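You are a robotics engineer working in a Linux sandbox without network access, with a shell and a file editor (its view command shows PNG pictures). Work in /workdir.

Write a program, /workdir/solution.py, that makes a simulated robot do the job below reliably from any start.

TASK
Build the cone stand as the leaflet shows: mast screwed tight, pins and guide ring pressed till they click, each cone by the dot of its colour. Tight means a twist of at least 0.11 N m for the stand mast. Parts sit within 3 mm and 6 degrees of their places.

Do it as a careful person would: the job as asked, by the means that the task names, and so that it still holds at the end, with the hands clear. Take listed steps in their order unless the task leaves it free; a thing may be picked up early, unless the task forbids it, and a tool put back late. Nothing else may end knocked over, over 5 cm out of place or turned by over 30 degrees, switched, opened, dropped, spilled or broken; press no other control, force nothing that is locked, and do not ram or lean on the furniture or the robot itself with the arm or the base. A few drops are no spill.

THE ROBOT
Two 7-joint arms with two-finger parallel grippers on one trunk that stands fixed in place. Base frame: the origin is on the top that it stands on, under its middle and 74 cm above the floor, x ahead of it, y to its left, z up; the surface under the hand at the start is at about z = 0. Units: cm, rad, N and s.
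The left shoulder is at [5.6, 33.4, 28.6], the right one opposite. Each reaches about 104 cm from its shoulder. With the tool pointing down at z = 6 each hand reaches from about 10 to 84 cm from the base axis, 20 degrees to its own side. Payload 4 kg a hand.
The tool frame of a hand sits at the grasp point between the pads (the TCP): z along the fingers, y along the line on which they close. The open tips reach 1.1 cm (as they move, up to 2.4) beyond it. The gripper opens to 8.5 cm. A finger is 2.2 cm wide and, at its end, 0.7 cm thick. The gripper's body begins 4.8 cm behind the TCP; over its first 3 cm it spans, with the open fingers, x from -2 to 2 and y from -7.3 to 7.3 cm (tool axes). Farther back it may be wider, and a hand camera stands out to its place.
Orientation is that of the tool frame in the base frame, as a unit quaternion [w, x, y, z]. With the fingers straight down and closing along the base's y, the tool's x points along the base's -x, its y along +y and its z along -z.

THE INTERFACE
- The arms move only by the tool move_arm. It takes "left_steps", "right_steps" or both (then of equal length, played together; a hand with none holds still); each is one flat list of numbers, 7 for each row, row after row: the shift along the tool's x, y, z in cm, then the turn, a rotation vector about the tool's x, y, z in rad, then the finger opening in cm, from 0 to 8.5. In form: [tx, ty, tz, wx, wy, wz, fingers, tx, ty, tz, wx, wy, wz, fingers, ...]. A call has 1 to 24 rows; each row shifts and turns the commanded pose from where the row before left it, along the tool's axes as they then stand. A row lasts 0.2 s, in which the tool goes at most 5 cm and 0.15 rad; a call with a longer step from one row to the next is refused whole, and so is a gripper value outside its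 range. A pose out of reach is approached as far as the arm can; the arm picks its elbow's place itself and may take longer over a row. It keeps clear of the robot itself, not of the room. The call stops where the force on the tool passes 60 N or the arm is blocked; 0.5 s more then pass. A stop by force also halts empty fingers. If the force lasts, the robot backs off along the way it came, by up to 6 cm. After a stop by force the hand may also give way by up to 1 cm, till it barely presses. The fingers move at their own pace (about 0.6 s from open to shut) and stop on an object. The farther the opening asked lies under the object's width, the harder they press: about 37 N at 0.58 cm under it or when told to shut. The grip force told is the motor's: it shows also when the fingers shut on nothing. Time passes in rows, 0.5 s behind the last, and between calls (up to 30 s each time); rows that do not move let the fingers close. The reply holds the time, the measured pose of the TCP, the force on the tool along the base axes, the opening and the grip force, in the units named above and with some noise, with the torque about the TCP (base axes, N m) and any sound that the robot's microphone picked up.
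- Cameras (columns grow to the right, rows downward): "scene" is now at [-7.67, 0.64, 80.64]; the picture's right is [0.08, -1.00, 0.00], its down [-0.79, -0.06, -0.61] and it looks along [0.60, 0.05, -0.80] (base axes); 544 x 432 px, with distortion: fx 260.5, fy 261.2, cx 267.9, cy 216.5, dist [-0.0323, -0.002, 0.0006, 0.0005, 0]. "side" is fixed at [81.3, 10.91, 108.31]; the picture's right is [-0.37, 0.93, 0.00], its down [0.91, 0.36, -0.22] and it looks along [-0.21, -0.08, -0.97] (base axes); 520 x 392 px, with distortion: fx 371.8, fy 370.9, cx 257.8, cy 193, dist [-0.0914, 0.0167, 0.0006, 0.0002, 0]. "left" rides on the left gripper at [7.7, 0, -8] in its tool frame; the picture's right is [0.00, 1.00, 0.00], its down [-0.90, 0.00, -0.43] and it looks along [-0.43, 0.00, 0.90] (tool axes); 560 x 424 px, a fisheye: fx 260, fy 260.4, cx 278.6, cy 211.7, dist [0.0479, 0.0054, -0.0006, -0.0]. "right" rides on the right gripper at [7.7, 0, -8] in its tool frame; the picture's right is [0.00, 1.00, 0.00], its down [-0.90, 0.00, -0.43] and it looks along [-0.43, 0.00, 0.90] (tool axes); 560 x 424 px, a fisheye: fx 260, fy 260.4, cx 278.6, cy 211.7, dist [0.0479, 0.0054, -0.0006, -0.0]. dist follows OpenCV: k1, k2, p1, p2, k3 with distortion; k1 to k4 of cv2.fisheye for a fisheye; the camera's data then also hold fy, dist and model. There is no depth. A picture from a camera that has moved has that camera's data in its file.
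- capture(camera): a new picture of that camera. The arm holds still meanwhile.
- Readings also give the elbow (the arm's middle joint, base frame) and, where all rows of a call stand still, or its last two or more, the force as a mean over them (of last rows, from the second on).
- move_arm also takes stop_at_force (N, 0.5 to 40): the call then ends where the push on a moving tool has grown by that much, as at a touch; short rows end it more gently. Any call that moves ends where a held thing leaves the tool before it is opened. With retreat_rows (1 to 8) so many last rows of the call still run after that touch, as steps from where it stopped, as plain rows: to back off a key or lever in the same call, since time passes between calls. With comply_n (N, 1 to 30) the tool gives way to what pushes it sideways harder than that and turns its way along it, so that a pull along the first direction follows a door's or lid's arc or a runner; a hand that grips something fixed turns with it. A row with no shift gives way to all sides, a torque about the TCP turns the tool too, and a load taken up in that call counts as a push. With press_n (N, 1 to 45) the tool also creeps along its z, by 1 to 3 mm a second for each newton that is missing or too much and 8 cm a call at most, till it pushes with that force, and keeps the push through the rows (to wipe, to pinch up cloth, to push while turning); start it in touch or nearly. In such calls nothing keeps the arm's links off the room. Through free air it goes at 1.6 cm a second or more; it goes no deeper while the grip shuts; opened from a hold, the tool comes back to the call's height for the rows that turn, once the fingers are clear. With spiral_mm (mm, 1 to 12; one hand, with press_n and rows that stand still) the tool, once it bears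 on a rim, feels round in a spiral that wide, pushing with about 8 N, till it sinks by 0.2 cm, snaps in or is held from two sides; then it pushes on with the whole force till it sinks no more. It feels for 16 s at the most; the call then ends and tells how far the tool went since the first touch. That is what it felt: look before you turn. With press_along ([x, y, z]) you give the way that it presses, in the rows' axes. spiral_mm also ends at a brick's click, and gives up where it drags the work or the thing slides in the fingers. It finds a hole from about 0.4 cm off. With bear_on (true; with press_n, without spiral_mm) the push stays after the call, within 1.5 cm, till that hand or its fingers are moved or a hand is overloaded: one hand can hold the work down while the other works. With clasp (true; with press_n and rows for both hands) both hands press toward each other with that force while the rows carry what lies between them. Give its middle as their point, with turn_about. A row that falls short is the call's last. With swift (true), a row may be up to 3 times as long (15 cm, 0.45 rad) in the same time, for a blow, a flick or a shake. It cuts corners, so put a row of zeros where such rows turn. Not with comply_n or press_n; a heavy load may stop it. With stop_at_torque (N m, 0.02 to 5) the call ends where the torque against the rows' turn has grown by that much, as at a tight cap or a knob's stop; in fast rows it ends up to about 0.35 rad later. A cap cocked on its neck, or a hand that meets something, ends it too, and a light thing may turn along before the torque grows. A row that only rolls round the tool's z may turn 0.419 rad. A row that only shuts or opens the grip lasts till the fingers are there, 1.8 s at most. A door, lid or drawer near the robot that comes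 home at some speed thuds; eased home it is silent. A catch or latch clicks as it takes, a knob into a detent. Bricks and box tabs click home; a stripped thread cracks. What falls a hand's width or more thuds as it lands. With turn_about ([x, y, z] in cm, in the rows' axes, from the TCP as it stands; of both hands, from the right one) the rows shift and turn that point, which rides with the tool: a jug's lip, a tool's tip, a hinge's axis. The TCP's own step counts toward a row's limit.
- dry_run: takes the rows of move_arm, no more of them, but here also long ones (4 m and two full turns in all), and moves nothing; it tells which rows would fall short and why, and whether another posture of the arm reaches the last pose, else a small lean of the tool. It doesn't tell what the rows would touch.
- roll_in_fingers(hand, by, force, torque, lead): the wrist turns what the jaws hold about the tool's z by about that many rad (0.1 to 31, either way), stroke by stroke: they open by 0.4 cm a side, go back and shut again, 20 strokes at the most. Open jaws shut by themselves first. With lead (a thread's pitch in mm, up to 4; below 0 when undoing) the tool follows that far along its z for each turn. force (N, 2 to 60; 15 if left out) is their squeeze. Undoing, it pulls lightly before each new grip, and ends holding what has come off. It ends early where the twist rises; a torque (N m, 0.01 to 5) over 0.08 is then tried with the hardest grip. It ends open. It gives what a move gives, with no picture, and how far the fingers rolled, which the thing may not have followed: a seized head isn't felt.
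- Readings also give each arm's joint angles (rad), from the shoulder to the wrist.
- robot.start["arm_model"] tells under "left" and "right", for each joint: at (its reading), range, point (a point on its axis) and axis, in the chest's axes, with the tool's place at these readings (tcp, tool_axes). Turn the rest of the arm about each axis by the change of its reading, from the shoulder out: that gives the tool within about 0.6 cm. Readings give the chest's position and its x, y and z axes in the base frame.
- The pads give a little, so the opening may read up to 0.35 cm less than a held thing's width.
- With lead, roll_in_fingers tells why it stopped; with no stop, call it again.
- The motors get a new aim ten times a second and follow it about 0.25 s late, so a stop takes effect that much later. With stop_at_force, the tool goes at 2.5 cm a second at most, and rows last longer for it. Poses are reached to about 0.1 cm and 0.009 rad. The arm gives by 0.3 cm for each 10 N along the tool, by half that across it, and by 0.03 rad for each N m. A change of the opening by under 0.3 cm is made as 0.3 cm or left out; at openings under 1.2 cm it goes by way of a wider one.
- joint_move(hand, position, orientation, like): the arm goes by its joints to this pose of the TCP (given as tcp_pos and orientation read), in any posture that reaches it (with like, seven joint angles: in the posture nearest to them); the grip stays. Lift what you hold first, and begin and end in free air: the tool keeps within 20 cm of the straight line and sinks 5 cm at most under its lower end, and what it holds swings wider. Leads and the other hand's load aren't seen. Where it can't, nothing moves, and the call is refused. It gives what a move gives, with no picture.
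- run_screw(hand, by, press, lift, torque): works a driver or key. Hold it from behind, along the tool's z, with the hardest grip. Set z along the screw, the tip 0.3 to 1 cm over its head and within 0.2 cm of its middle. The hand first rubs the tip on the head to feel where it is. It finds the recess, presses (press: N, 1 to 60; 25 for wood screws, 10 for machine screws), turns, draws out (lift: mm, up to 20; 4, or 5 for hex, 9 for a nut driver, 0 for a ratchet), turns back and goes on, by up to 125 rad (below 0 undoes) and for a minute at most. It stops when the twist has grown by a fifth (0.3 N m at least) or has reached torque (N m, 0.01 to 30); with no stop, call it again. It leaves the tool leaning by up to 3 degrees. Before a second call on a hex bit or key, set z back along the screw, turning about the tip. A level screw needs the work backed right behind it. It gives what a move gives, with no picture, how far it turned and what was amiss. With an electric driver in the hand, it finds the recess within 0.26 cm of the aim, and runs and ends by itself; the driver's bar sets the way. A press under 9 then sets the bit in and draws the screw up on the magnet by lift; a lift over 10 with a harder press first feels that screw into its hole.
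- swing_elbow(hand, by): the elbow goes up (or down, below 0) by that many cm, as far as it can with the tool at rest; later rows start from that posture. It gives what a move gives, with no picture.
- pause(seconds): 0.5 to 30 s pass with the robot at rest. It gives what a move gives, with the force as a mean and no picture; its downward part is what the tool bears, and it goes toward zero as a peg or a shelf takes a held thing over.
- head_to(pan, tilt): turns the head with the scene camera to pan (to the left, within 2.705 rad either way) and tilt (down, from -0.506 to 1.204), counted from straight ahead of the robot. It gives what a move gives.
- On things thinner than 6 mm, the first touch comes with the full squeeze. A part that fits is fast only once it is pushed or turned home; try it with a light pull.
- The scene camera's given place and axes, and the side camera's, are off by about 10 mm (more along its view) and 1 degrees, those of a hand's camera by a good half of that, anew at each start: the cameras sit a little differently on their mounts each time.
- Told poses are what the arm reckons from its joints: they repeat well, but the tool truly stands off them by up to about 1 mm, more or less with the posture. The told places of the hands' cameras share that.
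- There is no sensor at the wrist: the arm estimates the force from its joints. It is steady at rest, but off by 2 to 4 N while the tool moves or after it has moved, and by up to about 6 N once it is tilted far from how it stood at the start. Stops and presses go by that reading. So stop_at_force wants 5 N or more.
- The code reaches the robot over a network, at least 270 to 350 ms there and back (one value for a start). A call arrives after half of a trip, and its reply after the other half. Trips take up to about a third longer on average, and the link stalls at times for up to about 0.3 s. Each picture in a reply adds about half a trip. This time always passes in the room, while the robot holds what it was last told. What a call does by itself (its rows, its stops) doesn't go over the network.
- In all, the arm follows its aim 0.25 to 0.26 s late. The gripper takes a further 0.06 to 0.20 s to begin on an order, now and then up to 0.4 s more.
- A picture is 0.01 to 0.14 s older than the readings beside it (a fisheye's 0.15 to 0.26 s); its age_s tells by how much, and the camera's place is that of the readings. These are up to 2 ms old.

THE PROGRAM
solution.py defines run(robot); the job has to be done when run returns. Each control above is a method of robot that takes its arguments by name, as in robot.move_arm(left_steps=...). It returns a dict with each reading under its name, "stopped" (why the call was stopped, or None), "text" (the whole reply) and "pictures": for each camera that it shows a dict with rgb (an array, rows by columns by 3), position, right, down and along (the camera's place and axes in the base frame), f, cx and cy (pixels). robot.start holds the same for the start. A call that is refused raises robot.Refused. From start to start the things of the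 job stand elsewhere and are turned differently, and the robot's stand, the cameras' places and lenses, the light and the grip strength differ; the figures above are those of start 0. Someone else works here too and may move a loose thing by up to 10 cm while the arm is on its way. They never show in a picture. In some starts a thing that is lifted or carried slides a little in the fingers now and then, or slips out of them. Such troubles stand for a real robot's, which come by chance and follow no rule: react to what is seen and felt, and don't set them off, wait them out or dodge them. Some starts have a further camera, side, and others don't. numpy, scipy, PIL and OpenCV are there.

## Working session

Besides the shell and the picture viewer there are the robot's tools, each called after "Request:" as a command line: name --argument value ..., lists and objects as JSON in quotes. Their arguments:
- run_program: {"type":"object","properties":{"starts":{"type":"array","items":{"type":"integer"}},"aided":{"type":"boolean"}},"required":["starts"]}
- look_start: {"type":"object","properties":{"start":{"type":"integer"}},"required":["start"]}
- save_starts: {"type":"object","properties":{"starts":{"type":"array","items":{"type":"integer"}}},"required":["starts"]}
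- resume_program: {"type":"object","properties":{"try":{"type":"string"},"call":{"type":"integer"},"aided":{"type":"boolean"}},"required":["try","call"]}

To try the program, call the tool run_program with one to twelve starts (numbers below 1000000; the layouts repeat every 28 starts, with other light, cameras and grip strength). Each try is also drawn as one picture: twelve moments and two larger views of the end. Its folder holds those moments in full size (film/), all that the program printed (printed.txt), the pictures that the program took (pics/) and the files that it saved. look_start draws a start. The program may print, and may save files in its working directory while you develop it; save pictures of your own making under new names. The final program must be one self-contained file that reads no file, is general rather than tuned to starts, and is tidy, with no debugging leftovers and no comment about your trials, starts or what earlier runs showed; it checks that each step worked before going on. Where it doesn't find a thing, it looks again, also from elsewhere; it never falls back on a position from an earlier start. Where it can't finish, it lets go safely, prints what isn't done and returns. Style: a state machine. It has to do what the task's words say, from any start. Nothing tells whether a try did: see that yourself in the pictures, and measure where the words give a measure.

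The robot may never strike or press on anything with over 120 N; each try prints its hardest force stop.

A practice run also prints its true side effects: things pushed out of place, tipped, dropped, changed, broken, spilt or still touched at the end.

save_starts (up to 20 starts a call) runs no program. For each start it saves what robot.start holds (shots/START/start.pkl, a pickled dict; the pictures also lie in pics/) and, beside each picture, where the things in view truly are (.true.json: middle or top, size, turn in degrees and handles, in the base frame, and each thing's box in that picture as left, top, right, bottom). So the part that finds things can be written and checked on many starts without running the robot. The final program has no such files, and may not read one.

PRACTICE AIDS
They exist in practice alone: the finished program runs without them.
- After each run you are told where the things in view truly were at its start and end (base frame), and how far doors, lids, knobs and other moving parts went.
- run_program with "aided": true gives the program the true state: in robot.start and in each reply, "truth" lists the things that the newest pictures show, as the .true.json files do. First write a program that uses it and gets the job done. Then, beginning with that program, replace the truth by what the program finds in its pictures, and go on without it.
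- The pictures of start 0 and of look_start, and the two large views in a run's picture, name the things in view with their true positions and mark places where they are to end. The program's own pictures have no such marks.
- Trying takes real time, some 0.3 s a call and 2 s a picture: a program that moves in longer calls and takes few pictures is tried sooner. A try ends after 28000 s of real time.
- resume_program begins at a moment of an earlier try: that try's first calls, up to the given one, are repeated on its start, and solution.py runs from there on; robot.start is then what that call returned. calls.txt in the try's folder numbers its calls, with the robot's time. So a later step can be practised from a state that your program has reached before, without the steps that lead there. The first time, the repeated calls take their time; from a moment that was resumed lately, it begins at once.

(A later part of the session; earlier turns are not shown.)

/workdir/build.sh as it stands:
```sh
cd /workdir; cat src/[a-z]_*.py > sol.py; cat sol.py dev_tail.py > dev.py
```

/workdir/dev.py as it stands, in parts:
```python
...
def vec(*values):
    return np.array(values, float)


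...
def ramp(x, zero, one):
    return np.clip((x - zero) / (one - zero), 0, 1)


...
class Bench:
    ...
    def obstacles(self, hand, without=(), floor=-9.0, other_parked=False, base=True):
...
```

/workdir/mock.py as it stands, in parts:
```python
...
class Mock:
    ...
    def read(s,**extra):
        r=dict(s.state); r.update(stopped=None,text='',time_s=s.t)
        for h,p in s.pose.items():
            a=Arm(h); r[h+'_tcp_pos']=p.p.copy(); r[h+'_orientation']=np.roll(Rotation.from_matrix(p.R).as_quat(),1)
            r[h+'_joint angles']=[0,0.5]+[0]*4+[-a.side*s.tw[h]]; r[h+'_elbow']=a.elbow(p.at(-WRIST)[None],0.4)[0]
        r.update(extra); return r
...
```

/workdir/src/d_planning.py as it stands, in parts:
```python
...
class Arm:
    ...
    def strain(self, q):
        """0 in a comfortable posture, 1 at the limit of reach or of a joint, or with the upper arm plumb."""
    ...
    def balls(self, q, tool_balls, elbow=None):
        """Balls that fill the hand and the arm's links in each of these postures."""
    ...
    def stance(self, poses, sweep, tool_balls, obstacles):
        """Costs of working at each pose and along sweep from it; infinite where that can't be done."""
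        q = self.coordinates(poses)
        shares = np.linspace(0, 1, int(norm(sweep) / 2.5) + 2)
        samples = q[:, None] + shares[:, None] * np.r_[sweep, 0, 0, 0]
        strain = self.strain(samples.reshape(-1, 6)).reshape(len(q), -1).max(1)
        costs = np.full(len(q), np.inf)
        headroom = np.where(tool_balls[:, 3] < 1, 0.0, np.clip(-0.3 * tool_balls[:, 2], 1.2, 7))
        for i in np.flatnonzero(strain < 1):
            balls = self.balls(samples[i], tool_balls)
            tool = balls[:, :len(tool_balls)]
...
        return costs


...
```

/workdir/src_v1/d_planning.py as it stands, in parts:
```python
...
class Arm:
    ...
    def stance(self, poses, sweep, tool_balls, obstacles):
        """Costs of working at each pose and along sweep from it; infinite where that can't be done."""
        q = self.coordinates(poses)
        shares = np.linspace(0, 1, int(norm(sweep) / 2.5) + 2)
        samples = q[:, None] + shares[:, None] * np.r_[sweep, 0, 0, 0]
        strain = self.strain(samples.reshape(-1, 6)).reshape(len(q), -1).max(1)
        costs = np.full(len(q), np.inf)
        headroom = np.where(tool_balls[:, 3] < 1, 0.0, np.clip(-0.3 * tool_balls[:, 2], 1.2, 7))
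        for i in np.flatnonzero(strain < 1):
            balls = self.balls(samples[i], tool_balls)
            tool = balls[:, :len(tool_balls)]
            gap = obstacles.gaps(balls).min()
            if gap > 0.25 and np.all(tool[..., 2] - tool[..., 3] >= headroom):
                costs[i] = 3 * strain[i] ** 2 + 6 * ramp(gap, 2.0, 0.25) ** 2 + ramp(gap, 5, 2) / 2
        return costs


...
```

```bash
        tip = bench.base.apply(7.3 * heading(angle) + BASE_TOP * Z)
        poses.append(Pose(tip + 0.6 * Z - tip_reach(0) * R[:, 2], R))
    obstacles = bench.obstacles(hand, base=False)
    obstacles.groups.append(vec(*[(*(bench.base.p + z * Z), 10.0) for z in (27, 32, 37)]))
    cost, pose = cheapest(hand.stance(poses, 4 * Z, gripper_balls(0), obstacles), poses)
    return pose if np.isfinite(cost) else None
E
rm src/f_job.py; cat > src/g_job.py <<'E'


# ---------------------------------------------------------------------------- the job

MAST_TORQUE = 0.22
THREAD_PITCH_MM = 1.25
SETBACKS_PER_PART = 7
CALIBRATION_VIEWS = ((0, 30, 0), (-1.9, 27, 12), (-0.9, 23, -8), (0, 29, 14), (0.9, 23, 8), (1.9, 27, -12))


class Job:
    """The state machine. Each state does one step, checks it and returns the next state."""

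    def __init__(self, robot):
        self.link = Link(robot)
        self.hands = [Hand(self.link, name) for name in ("left", "right")]
        self.bench = Bench(self.hands)
        self.slots = self.slot = self.plan = self.hand = self.overview = None
        self.focus = None                   # where a part went missing
        self.base_lost = False
        self.views = []
        self.setbacks = collections.Counter()
        self.misses = 0                     # failed attempts with the part in its present grasp

    def run(self):
        state = self.overlook
        while state:
            try:
                state = state()
            except Setback as setback:
                print(f"{state.__name__}: {setback}")
                self.setbacks[self.slot] += 1
                state = self.recover if self.setbacks[self.slot] <= SETBACKS_PER_PART else self.give_up

    def open_slots(self):
        filled = [part.slot for part in self.bench.parts]
        return [slot for slot in self.slots if slot not in filled]

    # ---- finding things

    def overlook(self):
        """Moves the arms out of the head camera's way and finds the base and the leaflet."""
        for hand in self.hands:
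            hand.shift(max(32 - hand.pose.p[2], 0) * Z)
        for hand in self.hands:
            self.bench.park(hand)
        for pan, tilt in ((0, 1.05), (0.45, 0.9), (-0.45, 0.9)):
            self.link.call("head_to", pan=pan, tilt=tilt)
            view = View(self.link.picture("scene"))
            base, score = find_base(view, 50 * X, 45)
            leaflet, match = find_leaflet(view, base)
            if score > 0.4 and match > 0.4:
                self.overview, self.bench.base, self.bench.leaflet = view, base, leaflet
                self.bench.unseen = 10.5
                return self.calibrate
        raise Setback("the base and the leaflet are not to be seen")

    def calibrate(self):
        """Finds each hand camera's place on its tool, and the base's pose, from views of the base."""
        bench, self.views = self.bench, []
        rough = bench.base
        for hand in self.hands:
            views, sightings = [], []
            for twist, distance, aside in CALIBRATION_VIEWS:
                view = bench.look_at(bench.base.p, distance, hand, twist, aside * hand.side)
                if view and bench.spot_base(view):
                    views.append(view)
                    sightings.append(base_marks(view, bench.base, [], 0.4))
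            if len(views) < 4:
                raise Setback(f"the {hand.name} camera does not make out the base")
            mount, base, errors = fit_mount(views, sightings, bench.base)
            if max(errors) > 1.2:
                raise Setback("the views of the base do not agree")
            hand.mount, bench.base = mount, base
            for view in views:
                view.remount(mount)
            self.views += views
        eye = self.overview.camera.p
        self.overview.camera = self.overview.camera.turned(swing(rough.p - eye, bench.base.p - eye), eye)
        bench.leaflet = find_leaflet(self.overview, bench.base)[0]
        self.slots = leaflet_slots(dot_colours(self.views, bench.base))
        return self.survey

    def survey(self):
        """Looks at the focus, then over the whole table and again from elsewhere, until no part is missing."""
        bench, rounds = self.bench, []
        if self.focus is not None:
            rounds.append([(self.focus + 7 * heading(2.5 * twist), twist) for twist in (-1.6, -0.5, 0.5, 1.6)])
        for xs, ys in (((24, 48, 72), (-46, -23, 0, 23, 46)), ((16, 38, 60, 78), (-35, -12, 12, 35))):
            aims = filter(bench.beside_leaflet, (vec(x, y, 0) for x in xs for y in ys))
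            rounds.append([(aim, None) for aim in sorted(aims, key=bearing)])
        views, self.views, self.focus = self.views, [], None
        for aims in rounds:
            views += filter(None, [bench.look_at(aim, 34, twist=twist) for aim, twist in aims])
            bench.update(views)
            if bench.complete():
                break
        bench.unseen = -9.0
        return self.choose

    def relocate(self):
        """Finds the base again after it has been moved."""
        bench = self.bench
        bench.unseen = 25.0
        for hand in self.hands:
            top = max(28 - (hand.body()[:len(hand.tool_balls()), 2]).min(), 0)
            hand.shift(top * Z)
        for hand in self.hands:
            bench.park(hand)
        free = next(hand for hand in self.hands if not hand.load)
        for twist, aside in ((0, 0), (-1.5, 10), (1.5, -10), (-0.7, -14), (0.7, 14)):
            view = bench.look_at(bench.base.p, 42, free, twist, aside)
            if view and bench.spot_base(view):
                self.base_lost, bench.unseen = False, -9.0
                return self.carry if bench.other(free).load else self.choose
        raise Setback("the base is not to be seen")

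    # ---- fetching a part

    def choose(self):
        """Picks the next slot in the leaflet's order, and a part and a grasp for it."""
        bench, slots = self.bench, self.open_slots()
        if not slots:
            return self.inspect
        slots = [slot for slot in slots if slot.step == slots[0].step]
        slots.sort(key=lambda slot: -norm(slot.pose(bench.base).p))
        options = [(slot, [part]) for slot in slots for part in bench.loose() if slot.holds(part, bench.base)]
        options += [(slot, [part for part in bench.loose() if part.kind is slot.kind]) for slot in slots]
        for slot, parts in options:
            lying_mast = slot.kind is MAST and parts and not parts[0].upright
            self.plan = passing_plan(bench, slot, parts[0]) if lying_mast else direct_plan(bench, slot, parts)
            if self.plan:
                self.slot, self.hand, self.misses = slot, self.plan.hand, 0
                return self.approach
        raise Setback(f"no {slots[0].kind.name} is found within reach")

    def approach(self):
        """Goes above the part and makes sure that it and its neighbours are where they were seen."""
        bench, hand, plan = self.bench, self.hand, self.plan
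        bench.park(bench.other(hand))
        if hand.wound_up:
            bench.park(hand)
        hand.asked = plan.part.kind.opening
        bench.travel(hand, plan.pick.shifted(approach_rise(plan.part, plan.grasp)))
        view, others = hand.look(), bench.others(plan.part)
        self.focus = plan.part.centre * [1, 1, 0]
        part, share = fit_resting([view], plan.part, others, 0.3)
        if share < 0.4 or presence([view], part, others)[1] < 0.5:
            bench.parts = others
            raise Setback(f"the {part.kind.name} is not where it was")
        for other in bench.loose():
            seen, fill = presence([view], other, bench.others(other))
            if norm(other.centre - part.centre) < 18 and seen > 0.9 and fill < 0.25:
                bench.parts.remove(other)
                raise Setback(f"a {other.kind.name} nearby is not where it was")
        plan.pick = part.pose @ plan.part.pose.inverse() @ plan.pick
        plan.part.pose = part.pose
        return self.grasp

    def grasp(self):
        bench, hand, plan = self.bench, self.hand, self.plan
        kind, rise = plan.part.kind, approach_rise(plan.part, plan.grasp)
        hand.glide(plan.pick.shifted(rise))
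        if hand.shift(plan.pick.p + 0.15 * Z - hand.pose.p, 0.5, stop_at_force=9):
            raise Setback(f"the fingers met something on their way to the {kind.name}")
        hand.centre(0 * Z, plan.pick.p)
        height = MAST_MIDDLE if plan.passing else kind.grip_height
        if not hand.closes_on(kind.width(height)):
            raise Setback(f"the fingers closed to {hand.opening} cm, not on the {kind.name}")
        bench.parts.remove(plan.part)
        held = hand.pose.inverse() @ plan.part.pose
        hand.load = Part(kind, held.shifted(-held.at(height)[1] * Y))
        if self.slot.holds(plan.part, bench.base):
            return self.steady if kind is MAST else self.insert
        hand.shift(min(rise[2], 5) * Z, 1.2)
        return self.hand_over if plan.passing else self.carry

    def fit_load(self, hand, views, slack):
        """The held part as the views show it, and the share of its outline that bears this out."""
        kind, tool = hand.load.kind, next(view.tool for view in views if view.hand is hand)
        spread = vec(0.1 * slack, 0.02, 0.1 * slack, 0.006, 0.02 * slack, 0.03 if kind is RING else 1e-3)
        part, share = fit_part(views, kind, tool @ hand.load.pose, self.bench.parts, spread, tool.R)
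        return Part(kind, tool.inverse() @ part.pose), share

    def hand_over(self):
        """Passes the mast from the hand that has it by its middle to the one that will screw it in."""
        bench, giver, taker = self.bench, self.hand, self.bench.other(self.hand)
        give, take = self.plan.passing
        bench.travel(giver, give)
        taker.asked = MAST.opening
        bench.travel(taker, take.shifted(-5.5 * take.axis))
        views = [giver.look(), taker.look()]
        giver.load, share = self.fit_load(giver, views, 2)
        if share < 0.3:
            raise Setback("the mast is not in the fingers as it was taken")
        mast = giver.carried.pose
        take = take.turned(swing(-take.axis, mast.axis), take.p)
        take = Pose(mast.at(grasp_pose(MAST, MAST.grip_height, 0.0).p[2]), take.R)
        taker.glide(take.shifted(-5.5 * take.axis))
        if taker.shift(take.p - taker.pose.p, 0.5, stop_at_force=9):
            raise Setback("the fingers met the mast's head")
        taker.centre(0 * Z, take.p)
        if not taker.closes_on(MAST.grip_width):
            raise Setback("the second hand missed the mast")
        taker.load, giver.load = Part(MAST, taker.pose.inverse() @ giver.carried.pose), None
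        self.hand, self.plan.passing = taker, None
        giver.grip(MAST.opening)
        giver.shift(-6 * giver.pose.axis)
        taker.load, _ = self.fit_load(taker, [giver.look(), taker.look()], 2)
        return self.carry

    # ---- building it in

    def hover(self, slot):
        bench, hand = self.bench, self.hand
        bench.park(bench.other(hand))
        cost, pose = placing(bench, hand, slot, hand.load.pose.inverse())
        if np.isinf(cost):
            raise Setback(f"the {slot.kind.name} can't be brought to its place in this grasp")
        bench.travel(hand, pose.shifted(slot.travel()))

    def carry(self):
        self.hover(self.slot)
        return self.examine

    def examine(self):
        """Measures the base and the part in one picture, and in case of doubt also from the side."""
        bench, hand, kind = self.bench, self.hand, self.slot.kind
        view = hand.look()
        if not bench.track_base(view, [hand.carried], kind is RING):
            self.base_lost = True
            raise Setback("the base is not where it was")
        load, share = self.fit_load(hand, [view], 0.6)
        moved = norm(load.pose.p - hand.load.pose.p)
        if kind is MAST or self.misses or share < 0.5 or moved > 0.2:
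            side = bench.look_across(hand.carried.pose.at(0.5), view)
            base = side and bench.base_in(side, [hand.carried], kind is RING)
            if base:
                side.camera = bench.base @ base.inverse() @ side.camera
                load, share = self.fit_load(hand, [view, side], 3)
        if share < 0.2:
            raise Setback(f"the {kind.name} is not in the fingers as it was taken")
        hand.load = load
        return self.steady if kind is MAST else self.align

    def steady(self):
        """The free hand pins the base down with its fingertips, so that it doesn't turn with the mast."""
        bench, helper = self.bench, self.bench.other(self.hand)
        pose = steadying_pose(bench, helper)
        if pose is None:
            raise Setback("the free hand can't reach the base")
        helper.asked = 0
        bench.travel(helper, pose.shifted(3.5 * Z))
        if not helper.shift(-4.5 * Z, 0.3, stop_at_force=6):
            raise Setback("the free hand does not meet the base")
        helper.press(14, 8, bear_on=True)
        if self.height() < self.slot.entry:
            return self.insert
        bench.track_base(self.hand.look(), [self.hand.carried])
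        return self.align

    def align(self):
        """Brings the part upright and right over its slot."""
        hand, slot, base = self.hand, self.slot, self.bench.base
        part = hand.carried.pose
        part = Pose(slot.pose(base, slot.entry + 0.7).p, turn(swing(part.axis, Z)) @ part.R)
        if slot.kind is RING:
            part = part.turned(wrap(base.yaw - part.yaw, np.pi / 2) * Z, part.p)
        hand.glide(part @ hand.load.pose.inverse(), 1.0)
        hand.centre(hand.load.pose.p, part.p)
        return self.insert

    def height(self):
        return self.hand.carried.pose.p[2]

    def lower(self, floor):
        """Lowers the part until it bears on something, or down to this height."""
        for force in (6, 8, 10):
            before = self.height()
            self.hand.shift(min(floor - before, -0.1) * Z, 0.33, stop_at_force=force)
            if self.height() < floor + 1.3 or self.height() > before - 0.7:
                break

    def insert(self):
        hand, slot = self.hand, self.slot
        self.lower(slot.seat - 0.3)
        if self.height() > slot.entry - 0.4:
            hand.press(12)
            self.lower(slot.seat - 0.3)
        if self.height() > slot.entry - 0.4 and self.misses:
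            hand.press(10, spiral_mm=3)
            self.lower(slot.seat - 0.3)
        if self.height() > min(slot.entry - 0.3, slot.seat + 1.0):
            raise Setback(f"the {slot.kind.name} does not go in")
        return {MAST: self.start_thread, PIN: self.click, RING: self.click}.get(slot.kind, self.release)

    def click(self):
        for force in (16, 24, 31, 38, 45):
            self.hand.press(force)
            if any(sound in str(self.link.readings.get("heard")) for sound in ("snap", "click")):
                return self.release
        raise Setback(f"the {self.slot.kind.name} does not click")

    def start_thread(self):
        """Gives the mast its first half turn without letting go of it."""
        bench, hand = self.bench, self.hand
        tool, mast = hand.pose, hand.carried.pose
        turns = np.arange(0.14, min(hand.twist(hand.here[None])[0] + 1.9, 3.4), 0.14)
        hand.follow([tool.turned(-angle * mast.axis, mast.p) for angle in turns],
                    press_n=8, stop_at_torque=MAST_TORQUE)
        bench.parts.append(Part(MAST, self.slot.pose(bench.base, self.slot.seat + 0.4)))
        hand.load, self.focus = None, bench.base.p
        hand.grip(3.2)
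        return self.tighten

    def tighten(self):
        """Rolls the mast down, with the hand centred on it anew for each turn, until it is tight twice."""
        bench, hand = self.bench, self.hand
        mast, tight = bench.parts[-1], 0
        for _ in range(12):
            view = hand.look()
            bench.track_base(view, by_mast=True)
            mast.pose = self.slot.pose(bench.base, mast.pose.p[2])
            if presence([view], mast, bench.others(mast))[1] < 0.5:
                raise Setback("the mast does not stand on its stud")
            grasp = mast.pose.at(grasp_pose(MAST, MAST.grip_height, 0.0).p[2])
            hand.glide(Pose(grasp, turn(swing(hand.pose.axis, -Z)) @ hand.pose.R))
            hand.centre(0 * Z, grasp)
            reply = self.link.call("roll_in_fingers", hand=hand.name, by=6.5, lead=THREAD_PITCH_MM,
                                   torque=MAST_TORQUE)
            hand.asked, rolled = hand.opening, reply["fingers rolled"]
            mast.pose.p[2] = max(mast.pose.p[2] - rolled * THREAD_PITCH_MM / (20 * np.pi), self.slot.seat)
            tight = tight + 1 if "torque" in str(reply["stopped"]) else 0
            if tight > 1 and rolled < 1.5:
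                bench.parts.remove(mast)
                return self.release
        raise Setback("the mast does not get tight")

    def let_go(self, part):
        """Opens the fingers and lifts them clear of the part."""
        hand = self.hand
        hand.load = None
        self.bench.parts.append(part)
        hand.grip(part.kind.opening)
        hand.shift((part.pose.at(part.kind.length)[2] + 3.6 - hand.pose.p[2]) * Z, 1.5)

    def release(self):
        part = Part(self.slot.kind, self.slot.pose(self.bench.base))
        part.slot = self.slot
        self.let_go(part)
        if part.kind is MAST:
            self.bench.other(self.hand).shift(4 * Z)
        return self.verify

    def check_seat(self, part, views):
        """Takes a built-in part for a loose one again unless the views show it in its place."""
        bench, others = self.bench, self.bench.others(part)
        spread = [0.1, 0.1, 0.25 if len(views) > 1 else 0.05, 0.02, 0.02, 0.05 if part.kind is RING else 1e-3]
        fitted, share = fit_part(views, part.kind, part.pose, others, spread)
        seen, fill = presence(views, fitted, others)
        miss = part.pose.inverse() @ fitted.pose
        wrong = norm(miss.at(part.kind.length / 2) - part.kind.length / 2 * Z) > 0.45 or miss.tilt > 0.1
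        if seen > 0.5 and (wrong or share < 0.3 or fill < 0.4):
            bench.parts, self.focus = others, part.centre * [1, 1, 0]
            raise Setback(f"the {part.kind.name} is not home")

    def verify(self):
        view = self.hand.look()
        self.bench.track_base(view)
        self.check_seat(self.bench.parts[-1], [view])
        self.focus = None
        return self.choose

    def inspect(self):
        """Checks the finished stand from several sides."""
        bench = self.bench
        sights = [bench.look_at(bench.base.at(8) + 3 * hand.side * Y, 36, hand, twist, aside)
                  for hand in self.hands for twist, aside in ((-1.2, 14), (1.2, -14))]
        views = list(filter(None, sights))
        for part in bench.built():
            if part.kind not in (PIN, HOLDER):
                self.check_seat(part, views)
        return self.finish

    # ---- ending, and what follows a setback

    def recover(self):
        """Gets the hands free, then goes on from what they hold."""
        if self.slots is None:
            return self.overlook
        for hand in self.hands:
            if hand.load and not hand.holding:
                hand.load, self.focus = None, hand.pose.p * [1, 1, 0]
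            if not hand.load and norm(hand.pose.p - hand.parking.p) > 2:
                if hand.holding:
                    hand.grip(min(hand.opening + 1.5, 8.5))
                hand.shift(-5 * hand.pose.axis, 0.5, stop_at_force=12)
        loaded = self.hand and self.hand.load
        if loaded and self.height() < self.slot.entry + 2:
            self.hand.shift((self.slot.entry + 2.2 - self.height()) * Z, 0.5, stop_at_force=12)
        if self.base_lost:
            return self.relocate
        if not loaded:
            for hand in self.hands:
                hand.asked = 8.5
            return self.survey
        self.misses += 1
        if self.plan.passing:
            return self.hand_over
        return self.carry if self.misses < 4 else self.put_back

    def put_back(self):
        """Sets the part down where it was taken from, to take it anew."""
        bench, kind, place = self.bench, self.hand.load.kind, self.plan.part.pose.p
        self.hover(Slot(None, kind, bench.base.local(place), 3.0, 1.0))
        self.lower(-0.3)
        self.focus = place * [1, 1, 0]
        self.let_go(self.hand.carried)
        return self.survey

    def give_up(self):
        """Puts down what is held, takes the hands away and tells what is left to do."""
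        steps = [self.put_back] if self.hand and self.hand.load and not self.plan.passing else []
        for step in steps + [self.withdraw]:
            try:
                step()
            except Setback as setback:
                print(f"give_up: {setback}")
        left = [slot.kind.name for slot in self.open_slots()] if self.slots else ["everything"]
        print("Not done:", ", ".join(left) or "the last check of the stand")
        return None

    def withdraw(self):
        for hand in self.hands:
            if hand.load:
                hand.shift((1 - (hand.carried.balls[:, 2]).min()) * Z, 0.5, stop_at_force=8)
                hand.load = None
            if hand.holding:
                hand.grip(min(hand.opening + 2, 8.5))
                hand.shift(8 * Z)
        for hand in self.hands:
            self.bench.park(hand)

    def finish(self):
        self.withdraw()
        print("The cone stand is built.")
        return None


def run(robot):
    Job(robot).run()
E
sed -i 's/^import itertools$/import collections\nimport itertools/' src/a_geometry.py
cat > dev_tail.py <<'E'


# ======== development only
import pickle, time, traceback, sys, builtins
OUT = []
def say(*a): OUT.append(' '.join(map(str, a)))
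def print(*a, **k): say('!!', *a); builtins.print(f'{REC[0].t:.0f}s [{len(REC[0].log)-1}]', *a)
REC = []
def dump_pose(p): return None if p is None else (p.p.copy(), p.R.copy())
NAMES = {'stand mast': 'mast', 'spool pin': 'pin', 'cone holder': 'holder', 'guide ring': 'guide ring', **{f'{c} rayon cone': f'{c} cone' for c in COLOURS}}
class Recorder:
    def __init__(s, robot):
        s.r = robot; s.start = robot.start; s.Refused = robot.Refused; s.job = None; s.state = ''; s.t = 0; s.truth = []
        s.log = [('start', {}, s.slim(robot.start), None)]
    def slim(s, r):
        r = dict(r)
        if 'pictures' in r: r['pictures'] = {c: {k: v for k, v in p.items() if k != 'rgb'} for c, p in r['pictures'].items()}
        return r
    def belief(s):
        j = s.job; b = j.bench
        return dict(state=s.state, base=dump_pose(b.base), leaflet=dump_pose(b.leaflet), hand=j.hand and j.hand.name,
                    slot=j.slot and (j.slot.kind.name, j.slot.place), parts=[(p.kind.name, dump_pose(p.pose), bool(p.slot)) for p in b.parts],
                    hands={h.name: dict(mount=dump_pose(h.mount), offset=h.camera_offset, opening=h.opening, tool=dump_pose(h.pose), load=h.load and (h.load.kind.name, dump_pose(h.load.pose))) for h in j.hands})
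    def true_error(s, part):
        c = [t for t in s.truth if NAMES.get(t['name']) == part.kind.name]
        if not c: return ''
        t = min(c, key=lambda t: norm(part.centre - t['centre']))
        return f' ERR {P3(part.centre - t["centre"])} tilt {np.degrees(part.pose.tilt):.0f}/{t.get("tilt", 0)}'
    def __getattr__(s, name):
        def f(**kw):
            bel = s.belief()
            try:
                r = getattr(s.r, name)(**kw)
            except s.Refused as e:
                s.log.append((name, kw, 'REFUSED ' + str(e), bel)); say('REFUSED', name, e); raise
            s.log.append((name, kw, s.slim(r), bel)); s.t = r.get('time_s', s.t)
            if name == 'capture' and 'truth' in r: s.truth = r['truth'] if isinstance(r['truth'], list) else r['truth'].get('things', [])
            opts = {k: v for k, v in kw.items() if 'steps' not in k and 'along' not in k}
            j = s.job; info = ''
            if name == 'move_arm' and s.state in DETAIL and j.hand.load and j.hand.name + '_steps' in kw:
                old, j.link.readings = j.link.readings, r
                c = j.bench.base.inverse() @ j.hand.carried.pose
                info = f'at {P3(c.p - j.slot.place)} ax {np.round(c.axis[:2], 3).tolist()} F {j.hand.reading("contact_force")} op {j.hand.opening}'
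                j.link.readings = old
            if name == 'roll_in_fingers': info = f'rolled {r.get("fingers rolled")}'; opts = ''
            if info or r.get('stopped') or r.get('heard') or name == 'joint_move':
                st = str(r.get('stopped') or '')
                say(f'      [{len(s.log)-1}]', name.replace('move_arm', ''), opts or '', 'touch' if 'as much as was asked' in st else st[:150], r.get('heard') or '', info)
            if r.get('heard') and s.state not in ('click',): builtins.print(f'{s.t:.0f}s heard', r['heard'], 'in', s.state)
            if name == 'dry_run' and 'fall short' in r['text']: say('      dry', r['text'][:200])
            return r
        return f
DETAIL = ('align', 'insert', 'click', 'start_thread')
def P3(v): return np.round(v, 2).tolist()
def deg(R): return np.round(np.degrees(Rotation.from_matrix(R).as_rotvec()), 1).tolist()
def instrument(rec):
    def wrap_state(name):
        f = getattr(Job, name)
        def g(self):
            t = time.process_time(); rec.state = name
            try: return f(self)
            finally:
                h = self.hand; b = self.bench; info = ''
                if name == 'choose' and self.plan: p = self.plan; info = f'{p.part.kind.name} at {P3(p.part.centre)} {p.hand.name} cost {p.cost:.1f} lean {np.degrees(np.pi-p.grasp.tilt):.0f} -> {P3(self.slot.pose(b.base).p)}'
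                if name in ('overlook', 'calibrate', 'relocate') and b.base: info = f'base {P3(b.base.p)} {np.degrees(b.base.yaw):.1f} leaflet {P3(b.leaflet.p)} {np.degrees(b.leaflet.yaw):.0f}'
                if name == 'survey': info = f'{len(b.parts)}: ' + ' | '.join(f'{p.kind.name[:4]} {np.round(p.centre,1).tolist()}' + ('' if p.upright else 'L') for p in b.loose())
                if name == 'approach': info = f'{P3(self.plan.part.centre)}'
                if name in ('grasp', 'hand_over', 'examine') and h.load: info = f'op {h.opening} in hand {P3(h.load.pose.p)} axis {np.round(h.load.pose.axis,3).tolist()} base {P3(b.base.p)} {np.degrees(b.base.yaw):.1f}'
                if name in ('tighten', 'verify'): info = f'base {P3(b.base.p)} {np.degrees(b.base.yaw):.1f}'
                say(f'{rec.t:6.0f}s [{len(rec.log)-1}] cpu {time.process_time()-t:4.1f} {name} {info}')
        g.__name__ = name
        setattr(Job, name, g)
    for n in 'overlook calibrate survey choose approach grasp hand_over carry examine steady align insert click start_thread tighten release verify recover give_up finish put_back inspect relocate'.split():
        if hasattr(Job, n): wrap_state(n)
    fp = fit_part
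    def fit_logged(views, kind, pose, *a, **k):
        part, share = fp(views, kind, pose, *a, **k)
        caller = traceback.extract_stack()[-2].name
        if rec.state != 'survey': say(f'      fit {caller} {kind.name} x{len(views)} share {share:.2f} moved {P3(part.pose.p-pose.p)} {deg(part.pose.R@pose.R.T)}' + rec.true_error(part))
        return part, share
    globals()['fit_part'] = fit_logged
def run(robot):
    rec = Recorder(robot); REC.append(rec); instrument(rec); t = time.time()
    try: rec.job = Job(rec); rec.job.run()
    except Exception: builtins.print(traceback.format_exc()); say(traceback.format_exc())
    finally:
        if type(robot).__name__ != "Mock":
            pickle.dump(rec.log, open('log.pkl', 'wb')); open('dev.txt', 'w').write('\n'.join(OUT) + '\n')
E
sh build.sh; python3 - <<'E'
s=open('mock.py').read()
s=s.replace("import sys, dev as S, numpy as np, tu\nfrom dev import *","import sys, time, sol as S, numpy as np, tu\nfrom sol import *")
s=s.replace("[0]*6+[-a.side*s.tw[h]]","[0,0.5]+[0]*4+[-a.side*s.tw[h]]")
s=s.replace("b,_=tu.find_base(v);","b,_=FB(v,50*X,45);").replace("leaf=tu.find_leaflet(v,b)","leaf=FL(v,b)").replace("class Refused","FB,FL=find_base,find_leaflet\nclass Refused")
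s=s.replace("S.find_base=lambda v:","S.find_base=lambda v,*a:")
s=s.replace("'fingers rolled':20","'fingers rolled':1")
s=s.replace("hand=self; tool=self.pose","hand=self; tool=self.pose; camera=self.pose@CAMERA_MOUNT; opening=self.opening\n            def mask_gripper(s,*a): pass")
s=s.replace("    def update(self,views):","    Bench.look_across=LA\n    def update(self,views):")
s=s.replace("def go(n,verbose):","_la=Bench.look_across\ndef LA(self,aim,first):\n    v=_la(self,aim,first); print('across',v and (round(float(np.degrees(np.arccos(unit(v.camera.p-aim)@unit(first.camera.p-aim))))),round(float(np.degrees(np.arccos(unit(v.camera.p-aim)[2])))))); return v\ndef go(n,verbose):")
open('mock.py','w').write(s)
E
(python3 mock.py 0 2 4 8 16 20 > o1.txt 2>&1 & python3 mock.py 1 3 5 17 23 27 > o2.txt 2>&1; wait); cat o1.txt o2.txt | cut -c1-250
```

```text
0 14 cpu 27 t 608 calls 239 maL90:0.5 piL0:4.3 piL7:4.7 piL0:3.9 piL0:3.4 hoL21:2.9 hoR0:1.1 hoR7:1.4 hoR0:1.5 yeL36:4.0 reR7:1.1 grL7:1.0 blR0:0.6 guL7:0.6
     across (63, 69)
2 14 cpu 20 t 568 calls 230 maL90:0.4 piL0:4.2 piL0:3.9 piL0:3.9 piL0:3.6 hoR0:0.5 hoR0:0.6 hoR0:1.0 hoR0:0.8 yeR0:0.5 grR0:0.5 reR0:0.6 blR0:0.5 guL0:0.3
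     across (65, 68)
4 14 cpu 22 t 559 calls 231 maL90:0.2 piL0:3.9 piL0:3.9 piL0:3.9 piL0:3.4 hoR0:0.5 hoR0:0.7 hoR0:0.9 hoR7:1.8 grR0:0.8 yeR0:0.5 blR0:0.5 reR0:0.6 guL0:0.0
     across (64, 67)
8 14 cpu 23 t 575 calls 230 maL90:0.6 piL0:4.1 piL7:4.9 piL14:5.6 piL21:5.9 hoR0:0.7 hoL0:0.8 hoL0:1.1 hoL21:2.5 grR0:0.5 blL0:0.7 yeL21:2.2 reL0:0.5 guL0:0.2
     across (63, 67)
16 14 cpu 17 t 584 calls 237 maL90:0.4 piL7:5.1 piL0:3.9 piL0:3.9 piL0:3.7 hoR21:2.3 hoL21:2.5 hoR0:0.5 hoR0:0.9 reR21:2.9 yeL36:3.2 blR0:0.5 grR0:0.6 guL7:0.8
     across (60, 69)
20 14 cpu 15 t 577 calls 233 maL90:0.3 piL0:3.9 piL0:4.5 piL0:3.9 piL0:3.4 hoL21:2.8 hoR0:0.9 hoR0:0.5 hoR0:1.3 yeL29:3.3 reR7:1.4 grR0:0.6 blR0:0.6 guL7:0.5
     across (63, 69)
1 14 cpu 16 t 573 calls 234 maL90:0.3 piL0:3.9 piL0:3.9 piL0:3.9 piL0:3.4 hoR0:0.7 hoR0:0.5 hoR0:0.7 hoR7:1.9 grL0:0.6 yeR0:0.5 blR0:0.5 reR0:0.6 guL0:0.0
     across (64, 67)
3 14 cpu 18 t 579 calls 233 maL90:0.5 piL7:7.2 piL0:4.7 piL0:4.1 piL0:3.5 hoR0:0.8 hoR0:2.3 hoR0:1.0 hoR0:1.0 blR0:0.9 reL29:2.7 grR0:0.6 yeR0:0.5 guR7:1.1
     across (62, 67)
5 14 cpu 15 t 563 calls 230 maL90:0.3 piL0:4.2 piL0:3.9 piL0:3.9 piL0:3.7 hoR0:0.5 hoR0:0.5 hoR0:1.2 hoR0:0.9 yeR0:0.5 grR0:0.5 reR0:0.6 blR0:0.5 guL0:0.3
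     across (65, 68)
17 14 cpu 16 t 579 calls 236 maL90:0.4 piL0:3.9 piL0:4.1 piL7:4.9 piL14:5.2 hoR0:0.7 hoL0:0.9 hoL0:1.0 hoL21:2.4 grR0:0.6 yeL7:1.7 blL0:0.6 reL0:0.5 guL0:0.0
     across (64, 67)
23 14 cpu 18 t 579 calls 236 maR90:0.6 piR0:3.9 piR0:3.9 piR0:3.9 piR0:4.0 hoR0:0.8 hoR0:1.0 hoR0:2.2 hoR21:2.9 yeR14:1.6 reR0:0.7 grR0:0.5 blR0:0.6 guL0:0.1
     across (73, 63)
27 14 cpu 17 t 567 calls 230 maL90:0.2 piL0:4.3 piL0:3.9 piL0:3.9 piL0:3.8 hoR0:0.7 hoR0:0.5 hoR0:1.1 hoR0:0.8 yeR0:0.5 grR0:0.5 reR0:0.6 blR0:0.5 guL0:0.4
     across (65, 68)
```

```bash
cd /workdir; export OMP_NUM_THREADS=1 OPENBLAS_NUM_THREADS=1; python3 - <<'E'
s=open('src/d_planning.py').read()
old=s[s.index("            gap = obstacles.gaps(balls).min()\n"):s.index("        return costs\n")]
s=s.replace(old,'''            fingers = balls[0, :, 3] < 1
            gaps = vec(obstacles.gaps(balls[:, fingers]).min(), obstacles.gaps(balls[:, ~fingers]).min())
            if gaps.min() > 0.25 and np.all(tool[..., 2] - tool[..., 3] >= headroom):
                crowding = 6 * ramp(gaps, vec(1.2, 2.0), 0.25) ** 2 + ramp(gaps, 5, 2) / 3
                costs[i] = 3 * strain[i] ** 2 + crowding @ [0.6, 1]
''')
open('src/d_planning.py','w').write(s)
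E
sh build.sh; (python3 mock.py 0 8 > o1.txt 2>&1 & python3 mock.py 3 23 > o2.txt 2>&1; wait); cat o1.txt o2.txt | cut -c1-250; cp dev.py solution.py
```

```text
0 14 cpu 19 t 615 calls 241 maL90:0.3 piL0:2.1 piL0:2.7 piL0:1.7 piL0:1.3 hoL21:2.8 hoR0:1.0 hoR7:1.4 hoR0:1.5 yeL36:3.8 reR7:1.1 grL0:0.9 blR0:0.6 guL7:0.6
     across (63, 69)
8 14 cpu 20 t 584 calls 231 maL90:0.6 piL0:2.0 piL7:2.8 piL14:3.6 piL21:3.5 hoR0:0.7 hoL0:0.8 hoL0:1.0 hoL21:2.4 grR0:0.5 blL0:0.7 yeL21:2.2 reL0:0.5 guL0:0.1
     across (63, 67)
3 14 cpu 20 t 586 calls 235 maL90:0.3 piR29:4.3 piL0:2.5 piL0:1.9 piL0:2.0 hoR0:0.8 hoR0:2.3 hoR0:1.0 hoR0:1.0 blR0:0.8 reL29:2.7 grR0:0.6 yeR0:0.5 guR7:0.9
     across (61, 67)
23 14 cpu 22 t 588 calls 239 maR90:0.5 piR0:1.7 piR0:1.7 piR0:1.7 piR0:1.7 hoR0:0.8 hoR0:1.1 hoR0:2.1 hoR29:2.8 yeR14:1.7 reR0:0.6 grR0:0.5 blR0:0.5 guR0:0.1
     across (73, 63)
```

```bash
cd /workdir; ls; wc -l src/*.py; cat build.sh; cat dev_tail.py
```

```text
build.sh
c1.pkl
c2.pkl
cache
cal14.pkl
corr0_left.npy
corr0_right.npy
crop.py
dev.py
dev_tail.py
explib.sh
lib0.py
m_scene.png
mock.py
mont.py
mounts0.pkl
o1.txt
o2.txt
pics
prof.out
prof.py
runs
shots
sol.py
solution.py
src
src_v1
start0
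t.py
t1.py
t10.py
t11.py
t12.py
t13.py
t14.py
t15.py
t16.py
t17.py
t18.py
t2.py
t3.py
t4.py
t5.py
t6.py
t7.py
t8.py
t9.py
truthlist.py
tu.py
v.png
v2.png
v3.png
vis0.py
  281 src/a_geometry.py
  357 src/b_vision.py
  171 src/c_search.py
  243 src/d_planning.py
  163 src/e_hand.py
  288 src/f_bench.py
  451 src/g_job.py
 1954 total
cd /workdir; cat src/[a-z]_*.py > sol.py; cat sol.py dev_tail.py > dev.py


# ======== development only
import pickle, time, traceback, sys, builtins
OUT = []
def say(*a): OUT.append(' '.join(map(str, a)))
def print(*a, **k): say('!!', *a); builtins.print(f'{REC[0].t:.0f}s [{len(REC[0].log)-1}]', *a)
REC = []
def dump_pose(p): return None if p is None else (p.p.copy(), p.R.copy())
NAMES = {'stand mast': 'mast', 'spool pin': 'pin', 'cone holder': 'holder', 'guide ring': 'guide ring', **{f'{c} rayon cone': f'{c} cone' for c in COLOURS}}
class Recorder:
    def __init__(s, robot):
        s.r = robot; s.start = robot.start; s.Refused = robot.Refused; s.job = None; s.state = ''; s.t = 0; s.truth = []
        s.log = [('start', {}, s.slim(robot.start), None)]
    def slim(s, r):
        r = dict(r)
        if 'pictures' in r: r['pictures'] = {c: {k: v for k, v in p.items() if k != 'rgb'} for c, p in r['pictures'].items()}
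        return r
    def belief(s):
        j = s.job; b = j.bench
        return dict(state=s.state, base=dump_pose(b.base), leaflet=dump_pose(b.leaflet), hand=j.hand and j.hand.name,
                    slot=j.slot and (j.slot.kind.name, j.slot.place), parts=[(p.kind.name, dump_pose(p.pose), bool(p.slot)) for p in b.parts],
                    hands={h.name: dict(mount=dump_pose(h.mount), offset=h.camera_offset, opening=h.opening, tool=dump_pose(h.pose), load=h.load and (h.load.kind.name, dump_pose(h.load.pose))) for h in j.hands})
    def true_error(s, part):
        c = [t for t in s.truth if NAMES.get(t['name']) == part.kind.name]
        if not c: return ''
        t = min(c, key=lambda t: norm(part.centre - t['centre']))
        return f' ERR {P3(part.centre - t["centre"])} tilt {np.degrees(part.pose.tilt):.0f}/{t.get("tilt", 0)}'
    def __getattr__(s, name):
        def f(**kw):
            bel = s.belief()
            try:
                r = getattr(s.r, name)(**kw)
            except s.Refused as e:
                s.log.append((name, kw, 'REFUSED ' + str(e), bel)); say('REFUSED', name, e); raise
            s.log.append((name, kw, s.slim(r), bel)); s.t = r.get('time_s', s.t)
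            if name == 'capture' and 'truth' in r: s.truth = r['truth'] if isinstance(r['truth'], list) else r['truth'].get('things', [])
            opts = {k: v for k, v in kw.items() if 'steps' not in k and 'along' not in k}
            j = s.job; info = ''
            if name == 'move_arm' and s.state in DETAIL and j.hand.load and j.hand.name + '_steps' in kw:
                old, j.link.readings = j.link.readings, r
                c = j.bench.base.inverse() @ j.hand.carried.pose
                info = f'at {P3(c.p - j.slot.place)} ax {np.round(c.axis[:2], 3).tolist()} F {j.hand.reading("contact_force")} op {j.hand.opening}'
                j.link.readings = old
            if name == 'roll_in_fingers': info = f'rolled {r.get("fingers rolled")}'; opts = ''
            if info or r.get('stopped') or r.get('heard') or name == 'joint_move':
                st = str(r.get('stopped') or '')
                say(f'      [{len(s.log)-1}]', name.replace('move_arm', ''), opts or '', 'touch' if 'as much as was asked' in st else st[:150], r.get('heard') or '', info)
            if r.get('heard') and s.state not in ('click',): builtins.print(f'{s.t:.0f}s heard', r['heard'], 'in', s.state)
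            if name == 'dry_run' and 'fall short' in r['text']: say('      dry', r['text'][:200])
            return r
        return f
DETAIL = ('align', 'insert', 'click', 'start_thread')
def P3(v): return np.round(v, 2).tolist()
def deg(R): return np.round(np.degrees(Rotation.from_matrix(R).as_rotvec()), 1).tolist()
def instrument(rec):
    def wrap_state(name):
        f = getattr(Job, name)
        def g(self):
            t = time.process_time(); rec.state = name
            try: return f(self)
            finally:
                h = self.hand; b = self.bench; info = ''
                if name == 'choose' and self.plan: p = self.plan; info = f'{p.part.kind.name} at {P3(p.part.centre)} {p.hand.name} cost {p.cost:.1f} lean {np.degrees(np.pi-p.grasp.tilt):.0f} -> {P3(self.slot.pose(b.base).p)}'
                if name in ('overlook', 'calibrate', 'relocate') and b.base: info = f'base {P3(b.base.p)} {np.degrees(b.base.yaw):.1f} leaflet {P3(b.leaflet.p)} {np.degrees(b.leaflet.yaw):.0f}'
                if name == 'survey': info = f'{len(b.parts)}: ' + ' | '.join(f'{p.kind.name[:4]} {np.round(p.centre,1).tolist()}' + ('' if p.upright else 'L') for p in b.loose())
                if name == 'approach': info = f'{P3(self.plan.part.centre)}'
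                if name in ('grasp', 'hand_over', 'examine') and h.load: info = f'op {h.opening} in hand {P3(h.load.pose.p)} axis {np.round(h.load.pose.axis,3).tolist()} base {P3(b.base.p)} {np.degrees(b.base.yaw):.1f}'
                if name in ('tighten', 'verify'): info = f'base {P3(b.base.p)} {np.degrees(b.base.yaw):.1f}'
                say(f'{rec.t:6.0f}s [{len(rec.log)-1}] cpu {time.process_time()-t:4.1f} {name} {info}')
        g.__name__ = name
        setattr(Job, name, g)
    for n in 'overlook calibrate survey choose approach grasp hand_over carry examine steady align insert click start_thread tighten release verify recover give_up finish put_back inspect relocate'.split():
        if hasattr(Job, n): wrap_state(n)
    fp = fit_part
    def fit_logged(views, kind, pose, *a, **k):
        part, share = fp(views, kind, pose, *a, **k)
        caller = traceback.extract_stack()[-2].name
        if rec.state != 'survey': say(f'      fit {caller} {kind.name} x{len(views)} share {share:.2f} moved {P3(part.pose.p-pose.p)} {deg(part.pose.R@pose.R.T)}' + rec.true_error(part))
        return part, share
    globals()['fit_part'] = fit_logged
def run(robot):
    rec = Recorder(robot); REC.append(rec); instrument(rec); t = time.time()
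    try: rec.job = Job(rec); rec.job.run()
    except Exception: builtins.print(traceback.format_exc()); say(traceback.format_exc())
    finally:
        if type(robot).__name__ != "Mock":
            pickle.dump(rec.log, open('log.pkl', 'wb')); open('dev.txt', 'w').write('\n'.join(OUT) + '\n')
```

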